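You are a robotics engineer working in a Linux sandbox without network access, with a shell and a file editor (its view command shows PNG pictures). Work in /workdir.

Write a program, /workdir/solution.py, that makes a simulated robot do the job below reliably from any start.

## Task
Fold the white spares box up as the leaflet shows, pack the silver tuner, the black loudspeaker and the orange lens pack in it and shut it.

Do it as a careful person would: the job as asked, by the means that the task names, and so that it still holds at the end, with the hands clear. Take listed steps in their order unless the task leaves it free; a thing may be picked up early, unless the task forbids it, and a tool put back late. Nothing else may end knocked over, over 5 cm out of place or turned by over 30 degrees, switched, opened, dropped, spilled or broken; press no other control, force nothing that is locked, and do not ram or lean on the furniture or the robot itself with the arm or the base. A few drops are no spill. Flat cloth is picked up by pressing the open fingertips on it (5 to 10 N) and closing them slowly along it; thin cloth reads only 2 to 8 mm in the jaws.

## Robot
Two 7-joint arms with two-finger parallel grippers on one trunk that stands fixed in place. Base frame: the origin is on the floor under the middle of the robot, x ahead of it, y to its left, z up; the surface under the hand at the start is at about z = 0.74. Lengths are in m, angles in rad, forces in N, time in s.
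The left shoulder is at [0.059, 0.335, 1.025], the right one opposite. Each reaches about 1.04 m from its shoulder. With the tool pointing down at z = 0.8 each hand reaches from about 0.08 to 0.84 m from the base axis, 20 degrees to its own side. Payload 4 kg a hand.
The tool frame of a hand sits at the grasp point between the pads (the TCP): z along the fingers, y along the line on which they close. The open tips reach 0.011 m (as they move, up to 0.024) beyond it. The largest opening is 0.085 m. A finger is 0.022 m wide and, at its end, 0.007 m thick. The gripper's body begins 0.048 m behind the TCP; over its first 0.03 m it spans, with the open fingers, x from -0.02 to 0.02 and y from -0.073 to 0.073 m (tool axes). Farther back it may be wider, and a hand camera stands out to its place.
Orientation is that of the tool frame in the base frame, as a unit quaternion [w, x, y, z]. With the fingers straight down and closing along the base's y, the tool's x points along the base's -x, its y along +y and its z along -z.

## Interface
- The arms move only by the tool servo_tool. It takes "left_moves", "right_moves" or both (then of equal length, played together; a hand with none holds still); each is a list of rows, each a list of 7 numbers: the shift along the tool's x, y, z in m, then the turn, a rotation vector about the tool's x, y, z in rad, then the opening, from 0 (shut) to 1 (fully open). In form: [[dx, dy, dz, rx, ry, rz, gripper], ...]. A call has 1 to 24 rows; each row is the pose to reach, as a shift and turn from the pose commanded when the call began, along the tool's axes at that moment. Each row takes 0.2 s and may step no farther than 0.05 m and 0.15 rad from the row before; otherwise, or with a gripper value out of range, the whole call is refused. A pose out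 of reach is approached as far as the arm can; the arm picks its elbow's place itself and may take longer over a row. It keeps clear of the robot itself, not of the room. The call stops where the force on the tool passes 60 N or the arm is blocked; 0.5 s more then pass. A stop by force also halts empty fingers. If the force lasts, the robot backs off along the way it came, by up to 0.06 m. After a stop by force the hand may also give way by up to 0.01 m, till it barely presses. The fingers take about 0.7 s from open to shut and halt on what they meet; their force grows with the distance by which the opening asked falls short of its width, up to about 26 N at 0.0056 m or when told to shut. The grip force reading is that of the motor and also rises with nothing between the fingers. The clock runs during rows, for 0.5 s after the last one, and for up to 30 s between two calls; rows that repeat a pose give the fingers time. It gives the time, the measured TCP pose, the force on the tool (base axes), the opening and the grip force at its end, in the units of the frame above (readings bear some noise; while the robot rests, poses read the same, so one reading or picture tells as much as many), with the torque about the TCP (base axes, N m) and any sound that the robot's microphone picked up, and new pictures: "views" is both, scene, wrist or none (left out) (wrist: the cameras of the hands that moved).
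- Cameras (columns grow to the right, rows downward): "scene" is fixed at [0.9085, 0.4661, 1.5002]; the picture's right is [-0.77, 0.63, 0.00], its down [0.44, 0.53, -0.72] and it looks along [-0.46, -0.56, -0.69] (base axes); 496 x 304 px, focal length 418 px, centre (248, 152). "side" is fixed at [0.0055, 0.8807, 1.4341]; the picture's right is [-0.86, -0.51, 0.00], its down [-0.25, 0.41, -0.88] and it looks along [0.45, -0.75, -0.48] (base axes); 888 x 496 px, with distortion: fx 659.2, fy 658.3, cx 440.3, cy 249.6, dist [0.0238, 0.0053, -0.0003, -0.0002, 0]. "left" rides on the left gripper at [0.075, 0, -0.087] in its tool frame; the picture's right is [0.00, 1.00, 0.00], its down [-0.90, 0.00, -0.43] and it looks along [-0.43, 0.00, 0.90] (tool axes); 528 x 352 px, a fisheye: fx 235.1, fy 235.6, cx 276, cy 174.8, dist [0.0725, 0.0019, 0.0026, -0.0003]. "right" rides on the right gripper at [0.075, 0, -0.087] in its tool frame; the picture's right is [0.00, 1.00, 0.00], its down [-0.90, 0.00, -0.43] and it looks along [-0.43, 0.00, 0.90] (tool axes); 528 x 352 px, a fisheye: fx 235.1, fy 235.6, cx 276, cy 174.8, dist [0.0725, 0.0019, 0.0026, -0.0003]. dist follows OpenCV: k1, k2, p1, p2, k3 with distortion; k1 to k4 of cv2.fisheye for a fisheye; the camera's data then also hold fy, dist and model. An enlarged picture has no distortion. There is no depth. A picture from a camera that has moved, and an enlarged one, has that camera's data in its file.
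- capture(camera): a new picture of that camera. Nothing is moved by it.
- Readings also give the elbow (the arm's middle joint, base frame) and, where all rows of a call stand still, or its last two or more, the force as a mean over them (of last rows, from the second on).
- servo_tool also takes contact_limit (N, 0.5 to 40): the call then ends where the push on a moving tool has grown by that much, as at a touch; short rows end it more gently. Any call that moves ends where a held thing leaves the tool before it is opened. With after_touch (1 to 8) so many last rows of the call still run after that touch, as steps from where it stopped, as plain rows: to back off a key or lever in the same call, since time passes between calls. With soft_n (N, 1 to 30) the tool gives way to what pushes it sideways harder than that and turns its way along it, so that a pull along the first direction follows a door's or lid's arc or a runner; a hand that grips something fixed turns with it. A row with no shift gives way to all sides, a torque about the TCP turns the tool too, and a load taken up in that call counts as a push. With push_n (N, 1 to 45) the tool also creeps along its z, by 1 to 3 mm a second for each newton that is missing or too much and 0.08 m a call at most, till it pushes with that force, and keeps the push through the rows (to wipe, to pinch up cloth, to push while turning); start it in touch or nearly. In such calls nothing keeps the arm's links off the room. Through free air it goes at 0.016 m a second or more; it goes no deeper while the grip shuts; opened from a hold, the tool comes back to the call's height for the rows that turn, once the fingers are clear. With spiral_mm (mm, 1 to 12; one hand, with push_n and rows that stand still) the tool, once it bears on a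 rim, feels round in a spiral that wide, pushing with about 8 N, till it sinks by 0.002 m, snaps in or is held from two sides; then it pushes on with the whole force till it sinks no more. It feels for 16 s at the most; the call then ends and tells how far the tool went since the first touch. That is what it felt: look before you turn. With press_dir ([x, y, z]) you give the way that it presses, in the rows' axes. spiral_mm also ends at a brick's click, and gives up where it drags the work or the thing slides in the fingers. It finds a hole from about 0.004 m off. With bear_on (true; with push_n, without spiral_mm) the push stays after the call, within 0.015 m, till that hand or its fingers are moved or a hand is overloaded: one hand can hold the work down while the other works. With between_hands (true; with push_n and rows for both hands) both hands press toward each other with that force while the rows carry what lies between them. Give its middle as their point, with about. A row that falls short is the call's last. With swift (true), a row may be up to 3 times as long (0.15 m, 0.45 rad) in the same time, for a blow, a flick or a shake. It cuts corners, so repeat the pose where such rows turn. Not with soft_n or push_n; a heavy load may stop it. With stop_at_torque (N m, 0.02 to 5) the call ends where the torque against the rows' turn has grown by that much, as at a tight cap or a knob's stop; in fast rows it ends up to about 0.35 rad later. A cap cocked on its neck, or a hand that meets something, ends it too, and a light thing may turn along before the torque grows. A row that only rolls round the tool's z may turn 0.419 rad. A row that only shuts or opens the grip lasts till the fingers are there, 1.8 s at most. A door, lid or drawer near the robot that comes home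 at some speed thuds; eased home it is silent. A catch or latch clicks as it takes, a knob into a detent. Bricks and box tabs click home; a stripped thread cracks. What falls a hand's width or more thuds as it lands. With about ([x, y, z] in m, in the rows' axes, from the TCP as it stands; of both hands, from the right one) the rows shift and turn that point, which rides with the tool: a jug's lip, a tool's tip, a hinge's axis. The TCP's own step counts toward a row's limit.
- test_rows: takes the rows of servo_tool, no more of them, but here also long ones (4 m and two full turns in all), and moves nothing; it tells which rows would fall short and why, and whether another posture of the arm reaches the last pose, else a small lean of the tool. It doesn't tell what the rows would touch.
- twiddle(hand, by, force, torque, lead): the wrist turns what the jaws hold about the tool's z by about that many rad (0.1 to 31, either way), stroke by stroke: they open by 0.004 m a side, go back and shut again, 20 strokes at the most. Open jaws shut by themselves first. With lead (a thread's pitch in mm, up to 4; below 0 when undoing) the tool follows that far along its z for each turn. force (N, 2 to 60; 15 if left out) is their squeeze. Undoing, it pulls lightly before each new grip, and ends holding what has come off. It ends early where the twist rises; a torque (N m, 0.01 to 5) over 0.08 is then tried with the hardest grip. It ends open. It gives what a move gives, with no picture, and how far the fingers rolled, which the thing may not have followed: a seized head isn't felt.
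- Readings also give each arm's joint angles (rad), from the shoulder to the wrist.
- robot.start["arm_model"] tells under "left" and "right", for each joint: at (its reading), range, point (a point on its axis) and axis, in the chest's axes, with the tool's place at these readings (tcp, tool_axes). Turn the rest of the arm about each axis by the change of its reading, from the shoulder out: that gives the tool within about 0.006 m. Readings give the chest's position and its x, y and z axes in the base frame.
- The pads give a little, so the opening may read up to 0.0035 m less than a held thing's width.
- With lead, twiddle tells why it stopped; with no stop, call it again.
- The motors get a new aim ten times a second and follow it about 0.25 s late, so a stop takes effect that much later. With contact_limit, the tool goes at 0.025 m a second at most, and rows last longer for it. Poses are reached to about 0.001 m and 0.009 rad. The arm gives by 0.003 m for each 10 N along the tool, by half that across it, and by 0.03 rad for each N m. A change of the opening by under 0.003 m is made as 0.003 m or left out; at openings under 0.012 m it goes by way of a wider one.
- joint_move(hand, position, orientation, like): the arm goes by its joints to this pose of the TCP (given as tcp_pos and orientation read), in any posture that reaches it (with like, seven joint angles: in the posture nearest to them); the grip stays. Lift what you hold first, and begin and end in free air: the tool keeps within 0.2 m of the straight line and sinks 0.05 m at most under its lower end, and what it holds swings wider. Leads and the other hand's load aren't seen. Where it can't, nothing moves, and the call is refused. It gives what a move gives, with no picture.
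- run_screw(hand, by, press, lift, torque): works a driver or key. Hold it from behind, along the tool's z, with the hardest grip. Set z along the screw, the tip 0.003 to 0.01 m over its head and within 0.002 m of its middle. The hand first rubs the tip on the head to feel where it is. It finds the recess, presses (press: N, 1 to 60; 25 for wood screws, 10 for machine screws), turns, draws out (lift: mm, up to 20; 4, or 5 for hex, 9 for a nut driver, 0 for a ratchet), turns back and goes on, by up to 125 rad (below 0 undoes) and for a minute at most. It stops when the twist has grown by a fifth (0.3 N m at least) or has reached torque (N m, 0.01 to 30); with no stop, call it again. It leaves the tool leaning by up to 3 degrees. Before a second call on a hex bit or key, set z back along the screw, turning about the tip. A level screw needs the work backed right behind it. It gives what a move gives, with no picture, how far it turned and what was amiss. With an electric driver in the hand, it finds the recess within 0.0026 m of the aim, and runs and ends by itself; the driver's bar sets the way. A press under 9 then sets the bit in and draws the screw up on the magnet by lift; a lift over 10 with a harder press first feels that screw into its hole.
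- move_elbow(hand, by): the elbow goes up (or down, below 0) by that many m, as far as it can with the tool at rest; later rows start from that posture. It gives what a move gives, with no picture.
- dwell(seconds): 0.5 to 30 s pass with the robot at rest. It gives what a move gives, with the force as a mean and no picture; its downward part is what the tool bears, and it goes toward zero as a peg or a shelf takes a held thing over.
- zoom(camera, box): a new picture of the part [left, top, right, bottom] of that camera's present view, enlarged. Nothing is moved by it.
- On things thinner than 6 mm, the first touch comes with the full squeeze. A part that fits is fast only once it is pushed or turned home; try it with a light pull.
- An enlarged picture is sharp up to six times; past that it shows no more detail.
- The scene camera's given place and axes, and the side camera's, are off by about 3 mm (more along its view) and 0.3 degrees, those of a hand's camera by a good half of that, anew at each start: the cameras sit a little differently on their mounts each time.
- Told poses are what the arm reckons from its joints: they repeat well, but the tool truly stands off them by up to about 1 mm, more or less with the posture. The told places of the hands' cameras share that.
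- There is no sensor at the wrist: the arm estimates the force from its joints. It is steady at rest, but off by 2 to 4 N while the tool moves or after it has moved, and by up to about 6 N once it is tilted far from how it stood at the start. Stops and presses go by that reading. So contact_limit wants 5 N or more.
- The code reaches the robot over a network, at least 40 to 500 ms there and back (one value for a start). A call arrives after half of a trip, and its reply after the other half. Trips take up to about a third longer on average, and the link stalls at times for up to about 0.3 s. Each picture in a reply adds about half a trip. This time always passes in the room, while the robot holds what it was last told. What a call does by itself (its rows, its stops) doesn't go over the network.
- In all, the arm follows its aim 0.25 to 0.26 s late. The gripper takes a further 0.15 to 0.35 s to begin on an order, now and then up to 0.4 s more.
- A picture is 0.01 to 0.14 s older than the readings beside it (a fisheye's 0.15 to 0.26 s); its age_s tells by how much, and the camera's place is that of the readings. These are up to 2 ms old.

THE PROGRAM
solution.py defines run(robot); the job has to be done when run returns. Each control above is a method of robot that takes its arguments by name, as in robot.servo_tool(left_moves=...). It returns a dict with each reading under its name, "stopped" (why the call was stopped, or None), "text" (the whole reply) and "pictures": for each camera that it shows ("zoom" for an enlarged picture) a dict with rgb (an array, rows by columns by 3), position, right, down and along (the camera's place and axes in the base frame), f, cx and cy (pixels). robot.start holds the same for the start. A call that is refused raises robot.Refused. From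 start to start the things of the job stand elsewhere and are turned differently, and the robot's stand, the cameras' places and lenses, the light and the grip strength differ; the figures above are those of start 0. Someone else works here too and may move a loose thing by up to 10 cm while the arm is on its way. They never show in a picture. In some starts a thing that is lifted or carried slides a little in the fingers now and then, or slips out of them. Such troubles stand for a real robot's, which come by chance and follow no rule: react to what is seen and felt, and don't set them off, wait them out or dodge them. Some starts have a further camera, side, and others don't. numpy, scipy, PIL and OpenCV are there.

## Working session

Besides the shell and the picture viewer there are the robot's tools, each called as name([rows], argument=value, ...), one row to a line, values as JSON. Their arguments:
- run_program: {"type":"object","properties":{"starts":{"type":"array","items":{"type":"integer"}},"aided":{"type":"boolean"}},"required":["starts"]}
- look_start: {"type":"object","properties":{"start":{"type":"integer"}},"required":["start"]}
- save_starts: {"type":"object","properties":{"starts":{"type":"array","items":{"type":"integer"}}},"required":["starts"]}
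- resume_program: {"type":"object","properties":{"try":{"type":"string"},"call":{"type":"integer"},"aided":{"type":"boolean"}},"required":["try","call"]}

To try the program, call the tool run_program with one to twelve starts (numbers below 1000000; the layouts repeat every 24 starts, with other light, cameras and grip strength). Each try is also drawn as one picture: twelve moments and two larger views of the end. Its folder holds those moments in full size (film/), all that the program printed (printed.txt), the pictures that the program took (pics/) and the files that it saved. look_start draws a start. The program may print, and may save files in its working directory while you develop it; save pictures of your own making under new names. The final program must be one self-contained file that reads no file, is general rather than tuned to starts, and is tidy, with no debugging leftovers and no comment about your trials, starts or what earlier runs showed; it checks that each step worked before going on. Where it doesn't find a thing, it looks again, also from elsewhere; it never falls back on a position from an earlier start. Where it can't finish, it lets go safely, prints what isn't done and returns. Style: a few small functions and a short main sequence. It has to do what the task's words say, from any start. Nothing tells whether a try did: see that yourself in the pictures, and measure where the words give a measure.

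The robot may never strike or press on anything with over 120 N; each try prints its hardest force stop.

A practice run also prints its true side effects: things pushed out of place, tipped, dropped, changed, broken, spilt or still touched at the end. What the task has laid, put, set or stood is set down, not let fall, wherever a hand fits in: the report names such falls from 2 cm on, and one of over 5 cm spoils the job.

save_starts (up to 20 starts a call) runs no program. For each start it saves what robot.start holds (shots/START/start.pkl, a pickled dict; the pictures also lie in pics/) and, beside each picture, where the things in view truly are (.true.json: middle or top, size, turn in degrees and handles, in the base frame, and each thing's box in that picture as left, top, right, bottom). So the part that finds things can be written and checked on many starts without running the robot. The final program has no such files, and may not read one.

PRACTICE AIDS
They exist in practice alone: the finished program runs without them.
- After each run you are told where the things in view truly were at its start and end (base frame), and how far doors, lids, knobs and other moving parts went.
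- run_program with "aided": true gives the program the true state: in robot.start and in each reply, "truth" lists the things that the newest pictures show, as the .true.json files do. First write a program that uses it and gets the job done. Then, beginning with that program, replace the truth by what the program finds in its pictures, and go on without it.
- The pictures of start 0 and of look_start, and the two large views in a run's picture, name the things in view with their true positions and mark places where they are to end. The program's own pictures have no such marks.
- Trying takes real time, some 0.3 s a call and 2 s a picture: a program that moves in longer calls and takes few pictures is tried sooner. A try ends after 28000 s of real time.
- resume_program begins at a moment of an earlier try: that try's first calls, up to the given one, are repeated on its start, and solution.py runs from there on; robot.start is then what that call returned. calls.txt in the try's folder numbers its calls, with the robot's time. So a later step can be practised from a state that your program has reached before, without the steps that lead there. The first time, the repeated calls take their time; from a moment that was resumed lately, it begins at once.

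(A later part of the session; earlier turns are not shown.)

```bash
cd /workdir; ls; wc -l src/*
```

```text
e.py
lib0.py
lib0_066.py
ops.py
ops_066.py
pics
runs
shots
solution.py
src
start0
tools
view
   86 src/dev.py
    4 src/e.py
  230 src/p1_arms.py
  205 src/p2_sight.py
  146 src/p3_cell.py
  268 src/p4_steps.py
   33 src/p5_main.py
  972 total
```

```bash
cd /workdir; cat src/p1_arms.py src/p2_sight.py
```

```text
"""Folds the spares box, packs it and shuts it.

Lengths are in mm and angles in degrees; heights count from the table top.
The box's frame lies in the middle of its base: +y points to the lid, -y to the
front, and +x to the side that faces the robot once the box is squared up.
A pose is [tip x, y, z, camera's bearing, lean x, lean y, opening].
"""
import re

import cv2
import numpy as np
from scipy.spatial.transform import Rotation

TABLE = np.array([0, 0, 740.0])
UP = np.array([0, 0, 1.0])
HANDS = ("left", "right")
SHOULDER = {"left": np.array([59, 335, 285.0]), "right": np.array([59, -335, 285.0])}
WRIST_STOP = {"left": 145, "right": 215}
WRIST_BACK, WRIST_REACH = 334, 722
OPEN = 85
TIP_CORNERS = np.array([[x, y, 0.0] for x in (-11, 11) for y in (-7, 7)])


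class Trouble(Exception):
    """A move did not go as meant; the step may be tried again."""


class Unfinished(Exception):
    """A step could not be done."""


# ---------------------------------------------------------------- geometry

def cos(angle):
    return np.cos(np.radians(angle))


def sin(angle):
    return np.sin(np.radians(angle))


def unit(bearing):
    return np.array([cos(bearing), sin(bearing), 0.0])


def turn(axis, angle):
    return Rotation.from_rotvec(np.asarray(axis, float) * angle, degrees=True).as_matrix()


def wrap(angle, period=360):
    return (angle + period / 2) % period - period / 2


def stance(camera, lean=0, towards=0):
    """A hand with its camera at one bearing and its wrist leaning towards another."""
    return np.array([camera, *lean * unit(towards)[:2]])


def tool_axes(held):
    camera, lean_x, lean_y = held
    return turn([-lean_y, lean_x, 0], 1) @ turn(UP, camera) @ np.diag([1, -1, -1])


def stance_of(axes):
    up = -axes[:, 2]
    lean = np.degrees(np.arccos(np.clip(up[2], -1, 1)))
    towards = np.degrees(np.arctan2(up[1], up[0]))
    camera = turn(unit(towards + 90), -lean) @ axes[:, 0]
    return stance(np.degrees(np.arctan2(camera[1], camera[0])), lean, towards)


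def tip_length(opening):
    """How far the fingertips reach beyond the TCP."""
    return np.sqrt(57.15 ** 2 - (opening / 2 - 4.9) ** 2) - 32.6


def shifted(pose, by):
    return np.array([*pose[:3] + by, *pose[3:]])


def raised(pose, height):
    return np.array([*pose[:2], max(pose[2], height), *pose[3:]])


class Place:
    """A frame on the table."""

    def __init__(self, x=0.0, y=0.0, yaw=0.0):
        self.x, self.y, self.yaw = x, y, yaw

    def world(self, points):
        return np.asarray(points, float) @ turn(UP, self.yaw).T + [self.x, self.y, 0]

    def local(self, points):
        return (np.asarray(points, float) - [self.x, self.y, 0]) @ turn(UP, self.yaw)

    def pose(self, tip, held, opening=0):
        lean = turn(UP, self.yaw)[:2, :2] @ held[1:]
        return np.array([*self.world(tip), held[0] + self.yaw, *lean, opening])

    def touch(self, point, held, push=-UP):
        """The pose in which shut fingertips, going along push, meet the point with their leading edge."""
        corners = TIP_CORNERS @ tool_axes(held).T
        lead = np.exp(corners @ push)
        return self.pose(point - lead @ corners / lead.sum(), held)


WORLD = Place()


# ---------------------------------------------------------------- arms

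class Arms:
    def __init__(self, robot):
        self.robot, self.reading, self.sounds = robot, robot.start, ""
        self.aim = {hand: self.measured(hand, self.width(hand)) for hand in HANDS}

    def width(self, hand):
        return min(OPEN, self.reading[hand + "_gripper_width"] * 1000)

    def force(self, hand):
        return np.array(self.reading[hand + "_contact_force"])

    def measured(self, hand, opening=None):
        opening = self.aim[hand][6] if opening is None else opening
        axes = Rotation.from_quat(np.roll(self.reading[hand + "_orientation"], -1)).as_matrix()
        tcp = np.array(self.reading[hand + "_tcp_pos"]) * 1000 - TABLE
        return self.unwound(hand, [*tcp + axes[:, 2] * tip_length(opening), *stance_of(axes), opening])

    def tip(self, hand):
        return self.measured(hand)[:3]

    def give(self, hand):
        """How far the tip is pushed off its aim."""
        return self.tip(hand) - self.aim[hand][:3]

    @staticmethod
    def unwound(hand, pose):
        """The same pose, with the bearing counted from the stop of that wrist."""
        pose = np.array(pose, float)
        pose[3] = (pose[3] - WRIST_STOP[hand]) % 360 + WRIST_STOP[hand]
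        return pose

    @staticmethod
    def span(hand, pose):
        return np.linalg.norm(pose[:3] - tool_axes(pose[3:6])[:, 2] * WRIST_BACK - SHOULDER[hand])

    def eased(self, hand, pose):
        """The pose, leaning towards the shoulder as far as the arm needs to reach it."""
        pose = self.unwound(hand, pose)
        home = (SHOULDER[hand] - pose[:3])[:2]
        for _ in range(100):
            if self.span(hand, pose) <= WRIST_REACH:
                break
            pose[4:6] += 0.5 * home / np.linalg.norm(home)
        return pose

    def rows(self, ways, step):
        """The poses of the ways, cut into steps that the arms take together."""
        last, rows = {hand: self.aim[hand] for hand in ways}, []
        for i in range(max(map(len, ways.values()))):
            goal = {hand: self.eased(hand, way[min(i, len(way) - 1)]) for hand, way in ways.items()}
            gaps = [goal[hand] - last[hand] for hand in ways]
            count = int(max(max(np.linalg.norm(gap[:3]) / step, np.linalg.norm(gap[3:6]) / 7) for gap in gaps)) + 1
            for share in np.arange(1, count + 1) / count:
                rows.append({hand: (last[hand] + (goal[hand] - last[hand]) * share, goal[hand][6]) for hand in ways})
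            last = goal
        return rows

    def relative(self, hand, pose, opening):
        """A pose as a row of servo_tool."""
        aim = self.aim[hand]
        base, axes = tool_axes(aim[3:6]), tool_axes(pose[3:6])
        shift = pose[:3] - axes[:, 2] * tip_length(pose[6]) - aim[:3] + base[:, 2] * tip_length(aim[6])
        spin = Rotation.from_matrix(base.T @ axes).as_rotvec()
        return [float(value) for value in (*shift @ base / 1000, *spin, opening / OPEN)]

    def move(self, step=32, carrying=False, **ways):
        """Takes one hand or both through lists of poses, at most step mm in a row."""
        rows = self.rows(ways, step)
        while rows:
            part = rows[:24]
            moves = {hand + "_moves": [self.relative(hand, *row[hand]) for row in part] for hand in part[0]}
            self.reading = self.robot.servo_tool(**moves)
            text, stopped = self.reading["text"], self.reading["stopped"]
            self.sounds += " ".join(re.findall(r"heard.*", text))
            if not stopped and "out of reach" not in text:
                self.aim.update({hand: pose for hand, (pose, _) in part[-1].items()})
                rows = rows[24:]
                continue
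            done = max(0, int((re.findall(r"row (\d+)", text) or [1])[0]) - 1)
            before = {hand: (pose, pose[6]) for hand, pose in self.aim.items()}
            self.aim = {hand: self.measured(hand, {**before, **rows[min(done, len(rows) - 1)]}[hand][1]) for hand in HANDS}
            if carrying or "left the tool" not in (stopped or ""):
                raise Trouble(stopped or "a pose is out of reach")
            rows = [{**before, **row} for row in rows[min(done, len(rows) - 1):]]

    def seek(self, hand, pose, limit=30, tries=3):
        """Makes up for the give of the arm, until the tip is at the pose or the force at the limit."""
        for _ in range(tries):
            error = pose[:3] - self.tip(hand)
            if np.linalg.norm(error) < 1.2 or np.linalg.norm(self.force(hand)) > limit:
                return
            self.move(**{hand: [shifted(self.aim[hand], error)] * 2})

    def over(self, hand, pose, height=85):
        """A way to the pose that keeps the tip at that height or above."""
        way = [raised(self.aim[hand], height), raised(pose, height), pose]
        return way[int(self.aim[hand][2] >= height):len(way) - int(pose[2] >= height)]

    def wait(self, seconds):
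        self.reading = self.robot.dwell(seconds=seconds)

    def bulk(self):
        """Balls (centre, radius) that cover both arms."""
        balls = []
        for hand in HANDS:
            pose = self.measured(hand, self.width(hand))
            tip, axes, jaw = pose[:3], tool_axes(pose[3:6]), pose[6] / 2
            parts = [((0, side * (jaw + out), -back), size) for side in (-1, 1)
                     for out, back, size in ((3, 8, 15), (8, 25, 17), (14, 45, 20))]
            parts += [((0, side * (30 + jaw / 2), -70), 27) for side in (-1, 0, 1)]
            parts += [((0, 0, -back), 50) for back in range(110, 340, 35)]
            parts += [((70, 0, -115), 40), ((55, 0, -185), 55)]
            balls += [(tip + axes @ offset, size) for offset, size in parts]
            elbow = np.array(self.reading[hand + "_elbow"]) * 1000 - TABLE
            balls += [(centre, 60) for centre in np.linspace(tip - axes[:, 2] * WRIST_BACK, elbow, 8)]
        return balls


# ---------------------------------------------------------------- the box and the things

def mirrored(outline):
    return outline + [(-x, y) for x, y in reversed(outline)]


# name: parent, a point of the crease, bearing away from the crease, outline on the flat blank
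PANELS = {
    "base": (None, (0, 0), 0, mirrored([(86.5, -81.5), (86.5, 81.5)])),
    "front wall": ("base", (0, -81.5), -90, mirrored([(88, -81.5), (88, -130.5)])),
    "wall top": ("front wall", (0, -130.5), -90, mirrored([(86, -130.5), (85, -137.4)])),
    "inner wall": ("wall top", (0, -137.4), -90,
                   mirrored([(84, -137.4), (81, -183.5), (63, -183.5), (61, -188.7), (33, -188.7), (31, -183.5)])),
    "back wall": ("base", (0, 81.5), 90, mirrored([(87, 81.5), (87, 130.5)])),
    "lid": ("back wall", (0, 130.5), 90, mirrored([(83.5, 130.5), (83.5, 283.6)])),
    "flap": ("lid", (0, 283.6), 90, mirrored([(78, 283.6), (66, 324)])),
}
SIGN = {"near": 1, "far": -1}
for side, sign in SIGN.items():
    for name, parent, crease, bearing, outline in (
            ("side", "base", (86.5, 0), 0, [(86.5, -80), (135.7, -80), (135.7, 80), (86.5, 80)]),
            ("front ear", side + " side", (0, -78.3), -90,
             [(89.5, -78.3), (134, -78.3), (134, -119), (124, -139), (89.5, -139)]),
            ("back ear", side + " side", (0, 78.3), 90,
             [(89.5, 78.3), (134.5, 78.3), (134.5, 115), (124, 135), (89.5, 135)]),
            ("wing", "lid", (82, 0), 0,
             [(82, 138), (90, 140), (100, 145), (112, 158), (124, 180), (124, 260), (82, 276)])):
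        PANELS[f"{side} {name}"] = (parent, (sign * crease[0], crease[1]), 90 + sign * (bearing - 90),
                                    [(sign * x, y) for x, y in outline])
HALF_CARD = 1.4
COLOUR_WEIGHTS = np.float32([1, 0.3, 0.3])

# name: length, width, height; where it goes in the box and the bearing of its length there
THINGS = {
    "silver tuner": ((64, 38, 17), (-38, 24), 0),
    "black loudspeaker": ((70, 32, 19), (37, 24), 0),
    "orange lens pack": ((56, 40, 20), (0, -31), 90),
}


def folded(angles):
    """For each panel, the map from the flat blank to the box's frame."""
    maps = {None: (np.eye(3), UP * HALF_CARD)}
    for name, (parent, crease, bearing, _) in PANELS.items():
        (outer, shift), point = maps[parent], np.array([*crease, 0.0])
        own = turn(unit(bearing - 90), angles[name]) if angles.get(name) else np.eye(3)
        maps[name] = (outer @ own, outer @ (point - own @ point) + shift)
    return maps


def on_panel(name, point, angles):
    """A point of the blank (z counts from the middle of the card) in the box's frame."""
    axes, shift = folded(angles)[name]
    return axes @ point + shift


def place_of(state):
    return Place(state["x"], state["y"], state["yaw"])


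def box_faces(state):
    maps, place = folded(state), place_of(state)
    spin, origin = turn(UP, place.yaw), place.world(UP * state.get("z", 0))
    return [(outline @ maps[name][0][:, :2].T + maps[name][1]) @ spin.T + origin
            for name, (*_, outline) in PANELS.items()]


def block_faces(state, size):
    corners = place_of(state).world(np.array([[x, y, z] for x in (-0.5, 0.5) for y in (-0.5, 0.5) for z in (0, 1)]) * size)
    return [corners[list(face)] for face in ((1, 3, 7, 5), (0, 1, 3, 2), (4, 5, 7, 6), (0, 1, 5, 4), (2, 3, 7, 6))]


# ---------------------------------------------------------------- sight

def on_ground(eye, points):
    """Where the lines of sight through the points meet the table."""
    return eye[:2] + (points[:, :2] - eye[:2]) * eye[2] / np.maximum(eye[2] - points[:, 2:], eye[2] / 3)


class View:
    """A hand camera's picture, laid out on a patch of the table's plane."""

    def __init__(self, picture, balls, low, high, cell, mounting=0):
        self.eye = np.array(picture["position"]) * 1000 - TABLE + mounting
        self.low, self.cell = np.array(low, float), cell
        self.x, self.y = np.meshgrid(*(np.arange(a, b, cell, dtype=np.float32) for a, b in zip(low, high)))
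        rays = (np.dstack([self.x, self.y, 0 * self.x]) - self.eye).astype(np.float32)
        rays /= np.linalg.norm(rays, axis=2, keepdims=True)
        right, down, along = (rays @ np.float32(picture[axis]) for axis in ("right", "down", "along"))
        off_axis = np.arccos(np.clip(along, -1, 1 - 1e-7))
        bent = off_axis * (1 + sum(k * off_axis ** (2 * n + 2) for n, k in enumerate(picture["dist"]))) / np.sin(off_axis)
        u, v = picture["cx"] - 0.5 + picture["f"] * bent * right, picture["cy"] - 0.5 + picture["fy"] * bent * down
        rows, columns = picture["rgb"].shape[:2]
        self.rgb = cv2.remap(picture["rgb"].astype(np.float32), np.float32(u), np.float32(v), cv2.INTER_LINEAR) + 1
        self.seen = (u > 1) & (u < columns - 2) & (v > 1) & (v < rows - 2) & (off_axis < 1.02)
        for centre, radius in balls:
            distance = np.linalg.norm(centre - self.eye)
            if distance > radius + 12:
                self.seen &= rays @ np.float32(centre - self.eye) < np.sqrt(distance ** 2 - radius ** 2)
        self.red, self.blue = self.rgb[..., 0], np.log(self.rgb[..., 2] / self.rgb[..., 0])
        lit = self.seen & (self.rgb[..., 2] > 60)
        if lit.sum() < 500:
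            raise Trouble("the table is out of sight")
        table = lit & (abs(self.blue - np.percentile(self.blue[lit], 88)) < 0.07)
        self.warmth = np.median(self.blue[table]) - self.blue
        self.light = self.red / np.median(self.red[table])

    def foreign(self):
        """+1 where the colour is not the table's, -1 where it is."""
        return np.clip(np.maximum((self.warmth - 0.14) / 0.07, (self.red - 218) / 15), -1, 1)

    def card(self, edge):
        """+1 where there is white card, -1 where there is table or floor, 0 where neither shows."""
        off_table = np.clip((self.light - 0.95) / 0.15, -1, 1)
        return self.sharpened(np.where(self.x > edge + 4, self.foreign(), off_table) * self.seen)

    def solid(self):
        """+1 where something lies on the table, -1 where the table is bare."""
        return np.maximum(self.foreign(), np.clip((0.4 - self.light) / 0.1, -1, 1)) * self.seen

    def coloured(self, name):
        """+1 where something of that thing's colour lies, -1 where the table is bare."""
        orange, black = self.warmth > 0.65, self.light * np.exp(-self.warmth) < 0.68
        match = {"orange": orange, "black": black & ~orange, "silver": ~black & ~orange}[name.split()[0]]
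        return np.minimum(self.solid(), match)

    def sharpened(self, rough):
        """Rough evidence, with its borders moved to halfway between the colours on either side."""
        def brush(size):
            return cv2.getStructuringElement(cv2.MORPH_ELLIPSE, (int(size / self.cell) | 1,) * 2)

        def nearby(core):
            size = (int(16 / self.cell) | 1,) * 2
            weight = cv2.blur(np.float32(core), size)
            return cv2.blur(self.rgb * core[..., None], size) / np.maximum(weight, 1e-6)[..., None], weight > 0.02

        inside, outside = cv2.erode(np.uint8(rough > 0.3), brush(10)), cv2.erode(np.uint8(rough < -0.3), brush(4))
        (front, has_front), (back, has_back) = nearby(inside), nearby(outside)
        contrast = (front - back) * COLOUR_WEIGHTS
        share = ((self.rgb - back) * contrast).sum(axis=2) / np.maximum(((front - back) * contrast).sum(axis=2), 1)
        unlike_both = (rough > 0.3) & (share < 0)
        border = has_front & has_back & (inside == 0) & self.seen & ~unlike_both
        return np.where(border, np.clip(2 * share - 1, -1, 1), rough)

    def outline(self, faces):
        """The cells that the faces hide from the camera."""
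        mask = np.zeros(self.x.shape, np.uint8)
        for face in faces:
            cv2.fillPoly(mask, [np.int32((on_ground(self.eye, face) - self.low) / self.cell * 16)], 1, shift=4)
        return mask

    def fit(self, evidence, faces, state, steps):
        """Changes the entries of the state named in steps till the faces cover the evidence best."""
        def score(trial):
            mask = self.outline(faces(trial))
            return cv2.mean(evidence, mask)[0] * cv2.countNonZero(mask)

        evidence, best = np.float32(evidence), None
        for scale in (1, 1 / 2, 1 / 4, 1 / 8, 1 / 16):
            best, better = score(state), True
            while better:
                better = False
                for key, sense in ((key, sense) for key in steps for sense in (1, -1)):
                    trial = {**state, key: state[key] + sense * scale * steps[key]}
                    if key in PANELS and trial[key] < (-60 if "ear" in key else 0):
                        continue
                    value = score(trial)
                    if value > best + 2:
                        state, best, better = trial, value, True
        return state, best

    def agreement(self, evidence, faces):
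        """How well the rim of the faces' outline parts evidence inside from none outside: 1 at best."""
        mask = self.outline(faces)
        brush = np.ones((int(12 / self.cell) | 1,) * 2, np.uint8)
        inside, outside = (mask > cv2.erode(mask, brush)) & self.seen, (cv2.dilate(mask, brush) > mask) & self.seen
        if min(inside.sum(), outside.sum()) * self.cell ** 2 < 300:
            return 0.0
        return float(evidence[inside].mean() - evidence[outside].mean()) / 2


def table_edge(views):
    """The x of the table's near edge."""
    blue = sum(((view.foreign() < -0.5) & view.seen & (view.light > 0.5)).sum(axis=0) for view in views)
    seen = sum(view.seen.sum(axis=0) for view in views)
    share = blue / np.maximum(seen, 30)
    reach = int(20 / views[0].cell)
    rise = np.convolve(share, [1] * reach + [-1] * reach, "same")
    return float(views[0].x[0, np.argmax(rise)] - views[0].cell / 2)


def likely_places(view, evidence, faces, state, yaws):
    """The state moved to where the faces cover the evidence best, at each yaw, with its score."""
    found, evidence = [], np.float32(evidence)
    for yaw in yaws:
        trial = {**state, "x": float(view.x.mean()), "y": float(view.y.mean()), "yaw": yaw}
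        mask = view.outline(faces(trial))
        rim = cv2.dilate(mask, np.ones((int(40 / view.cell) | 1,) * 2, np.uint8))
        pattern = np.float32(2.0 * mask - rim)
        scores = cv2.filter2D(evidence, -1, pattern, borderType=cv2.BORDER_CONSTANT)
        best = np.unravel_index(np.argmax(scores), scores.shape)
        found.append((scores[best], {**trial, "x": float(view.x[best]), "y": float(view.y[best])}))
    return [state for _, state in sorted(found, key=lambda pair: -pair[0])]
```

```bash
cd /workdir; cat src/p3_cell.py
```

```text
# ---------------------------------------------------------------- the work cell

WHOLE_TABLE = (150, -800), (1050, 480)


class Cell(Arms):
    """The arms, with what is known of the box and the things."""

    def __init__(self, robot):
        super().__init__(robot)
        self.box, self.things, self.edge = dict.fromkeys(PANELS, 0.0), {}, None
        self.mounting = {hand: np.zeros(3) for hand in HANDS}
        self.holder = None

    @property
    def place(self):
        """The box's frame; a held box goes along with the holding finger."""
        x, y = 0, 0
        if self.holder:
            x, y = (self.tip(self.holder["hand"]) - self.holder["from"])[:2]
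        return Place(self.box["x"] + x, self.box["y"] + y, self.box["yaw"])

    def photo(self, hand):
        """Takes a picture; gives a function that lays it out on a patch of the table."""
        picture = self.robot.capture(camera=hand)["pictures"][hand]
        balls, mounting = self.bulk(), tool_axes(self.measured(hand)[3:6]) @ self.mounting[hand]
        return lambda low, high, cell: View(picture, balls, low, high, cell, mounting)

    def fit_box(self, photo, guesses, steps):
        """The state that explains the photo best, starting from each guess, and how well it agrees."""
        eye = photo(*WHOLE_TABLE, 8).eye
        ground = np.vstack([on_ground(eye, face) for guess in guesses for face in box_faces(guess)])
        view = photo(ground.min(axis=0) - 45, ground.max(axis=0) + 45, 0.8)
        card = view.card(self.edge)
        state, _ = max((view.fit(card, box_faces, guess, steps) for guess in guesses), key=lambda fit: fit[1])
        return state, view.agreement(card, box_faces(state))

    def overlook(self, camera=-180):
        """The pose from which the right hand's camera sees the whole box."""
        middle = 70 if self.box["inner wall"] < 45 else 90
        return self.place.pose(unit(camera) * -25 + [0, middle, 220], stance(camera))

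    def aside(self):
        """Where the left hand waits."""
        return self.place.pose([0, -270, 150], stance(40, 15, -90))

    def inspect(self, expected=None):
        """Looks at the box from above and measures its place and the angles of the panels named."""
        expected = expected or {}
        steps = {"x": 4, "y": 4, "yaw": 2, **dict.fromkeys(expected, 12)}
        for _ in range(3):
            self.move(left=self.over("left", self.aside()), right=self.over("right", self.overlook()))
            photo, guess = self.photo("right"), {**self.box, **expected}
            state, agreement = self.fit_box(photo, [guess, self.box] if expected else [guess], steps)
            if agreement > 0.55 and np.hypot(state["x"] - guess["x"], state["y"] - guess["y"]) < 40:
                self.box = state
                return
            view = photo(*WHOLE_TABLE, 4)
            place = likely_places(view, view.card(self.edge), box_faces, guess, guess["yaw"] + np.arange(-60, 61, 6))[0]
            self.box.update({key: place[key] for key in ("x", "y", "yaw")})
        raise Unfinished("the box cannot be made out")

    def confirm(self, hand):
        """Checks, just before a hand meets the box, that it is still where it was seen."""
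        state, _ = self.fit_box(self.photo(hand), [self.box], {"x": 8, "y": 8})
        if np.hypot(state["x"] - self.box["x"], state["y"] - self.box["y"]) > 9:
            raise Trouble("the box has been moved")

    def calibrate(self):
        """Finds how the right camera sits on its mount, from two opposite views of the flat blank."""
        errors = []
        for camera in (170 - self.box["yaw"], -10 - self.box["yaw"]):
            self.move(right=[self.overlook(camera)])
            state, _ = self.fit_box(self.photo("right"), [{**self.box, "z": 0}], {"x": 4, "y": 4, "yaw": 2, "z": 4})
            errors.append(np.array([state["x"], state["y"], state["z"]]))
        error = (errors[1] - errors[0] * [1, 1, -1]) / 2
        if np.linalg.norm(error) > 15:
            raise Trouble("the blank has been moved")
        self.mounting["right"] -= error @ tool_axes(self.measured("right")[3:6])

    def fit_thing(self, photo, name, guess):
        """The place of a thing near the guess, or None."""
        def faces(state):
            return block_faces(state, THINGS[name][0])

        view = photo((guess["x"] - 100, guess["y"] - 100), (guess["x"] + 100, guess["y"] + 100), 0.8)
        solid = view.sharpened(view.solid())
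        state, _ = view.fit(solid, faces, guess, {"x": 6, "y": 6, "yaw": 12})
        body = view.outline(faces(state)) > 0
        if view.agreement(solid, faces(state)) > 0.5 and (view.coloured(name)[body] > 0).mean() > 0.5:
            return state
        return None

    def spot(self, photo, name):
        """The place of a thing that lies on the table anywhere in the photo, or None."""
        view = photo(*WHOLE_TABLE, 4)
        evidence = view.coloured(name) * (view.x > self.edge)
        guesses = likely_places(view, evidence, lambda state: block_faces(state, THINGS[name][0]), {}, range(0, 180, 15))
        return self.fit_thing(photo, name, guesses[0])

    def search(self, names):
        """Looks over the left part of the table from several places till these things are found."""
        for name in names:
            self.things.pop(name, None)
        for out, left, camera in ((190, 110, 90), (230, 0, 110), (120, 220, 90), (230, 130, 200), (130, 100, 0)):
            if all(name in self.things for name in names):
                return
            self.move(left=self.over("left", WORLD.pose([self.edge + out, left, 260], stance(camera))))
            photo = self.photo("left")
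            found = {name: self.spot(photo, name) for name in names if name not in self.things}
            self.things.update({name: state for name, state in found.items() if state})

    def survey(self):
        """Finds the table's edge, the flat blank and the things."""
        views = [View(self.robot.start["pictures"][hand], self.bulk(), *WHOLE_TABLE, 4) for hand in HANDS]
        for x, y in ((420, -200), (600, -250), (520, -50)):
            self.move(left=[WORLD.pose([450, 250, 260], stance(180))], right=[WORLD.pose([x, y, 260], stance(170), OPEN)])
            views.append(self.photo("right")(*WHOLE_TABLE, 4))
            self.edge = table_edge(views)
            card = np.clip(sum(view.card(self.edge) for view in views), -1, 1)
            self.box = likely_places(views[-1], card, box_faces, self.box, range(0, 360, 6))[0]
            if card[views[-1].outline(box_faces(self.box)) > 0].mean() > 0.7:
                return self.search(THINGS)
        raise Unfinished("the flat box was not found")

    def press(self, hand, spot, held, force=32):
        """Pins the box to the table with shut fingertips, without pushing it sideways."""
        pose = self.place.touch([*spot, 3], held)
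        home = (SHOULDER[hand] - pose[:3]) * [1, 1, 0]
        dive = (0.3 * home / np.linalg.norm(home) - UP) * 19
        self.move(step=20, **{hand: [shifted(pose, UP * 2), shifted(pose, dive), shifted(pose, dive)]})
        felt = self.force(hand)
        self.move(**{hand: [shifted(pose, (dive + felt * [0.6, 0.6, 0]) * np.clip(force / max(felt[2], 1), 0.8, 1.9))] * 2})
        self.holder = {"hand": hand, "from": self.tip(hand)}

    def release(self):
        """From now on the box no longer goes along with the finger that held it."""
        place, self.holder = self.place, None
        self.box.update(x=place.x, y=place.y)

    def let_go(self):
        """Takes both hands straight up, clear of the box."""
        self.release()
        self.move(**{hand: [raised(self.measured(hand), self.tip(hand)[2] + 6), raised(self.measured(hand), 90)] for hand in HANDS})
```

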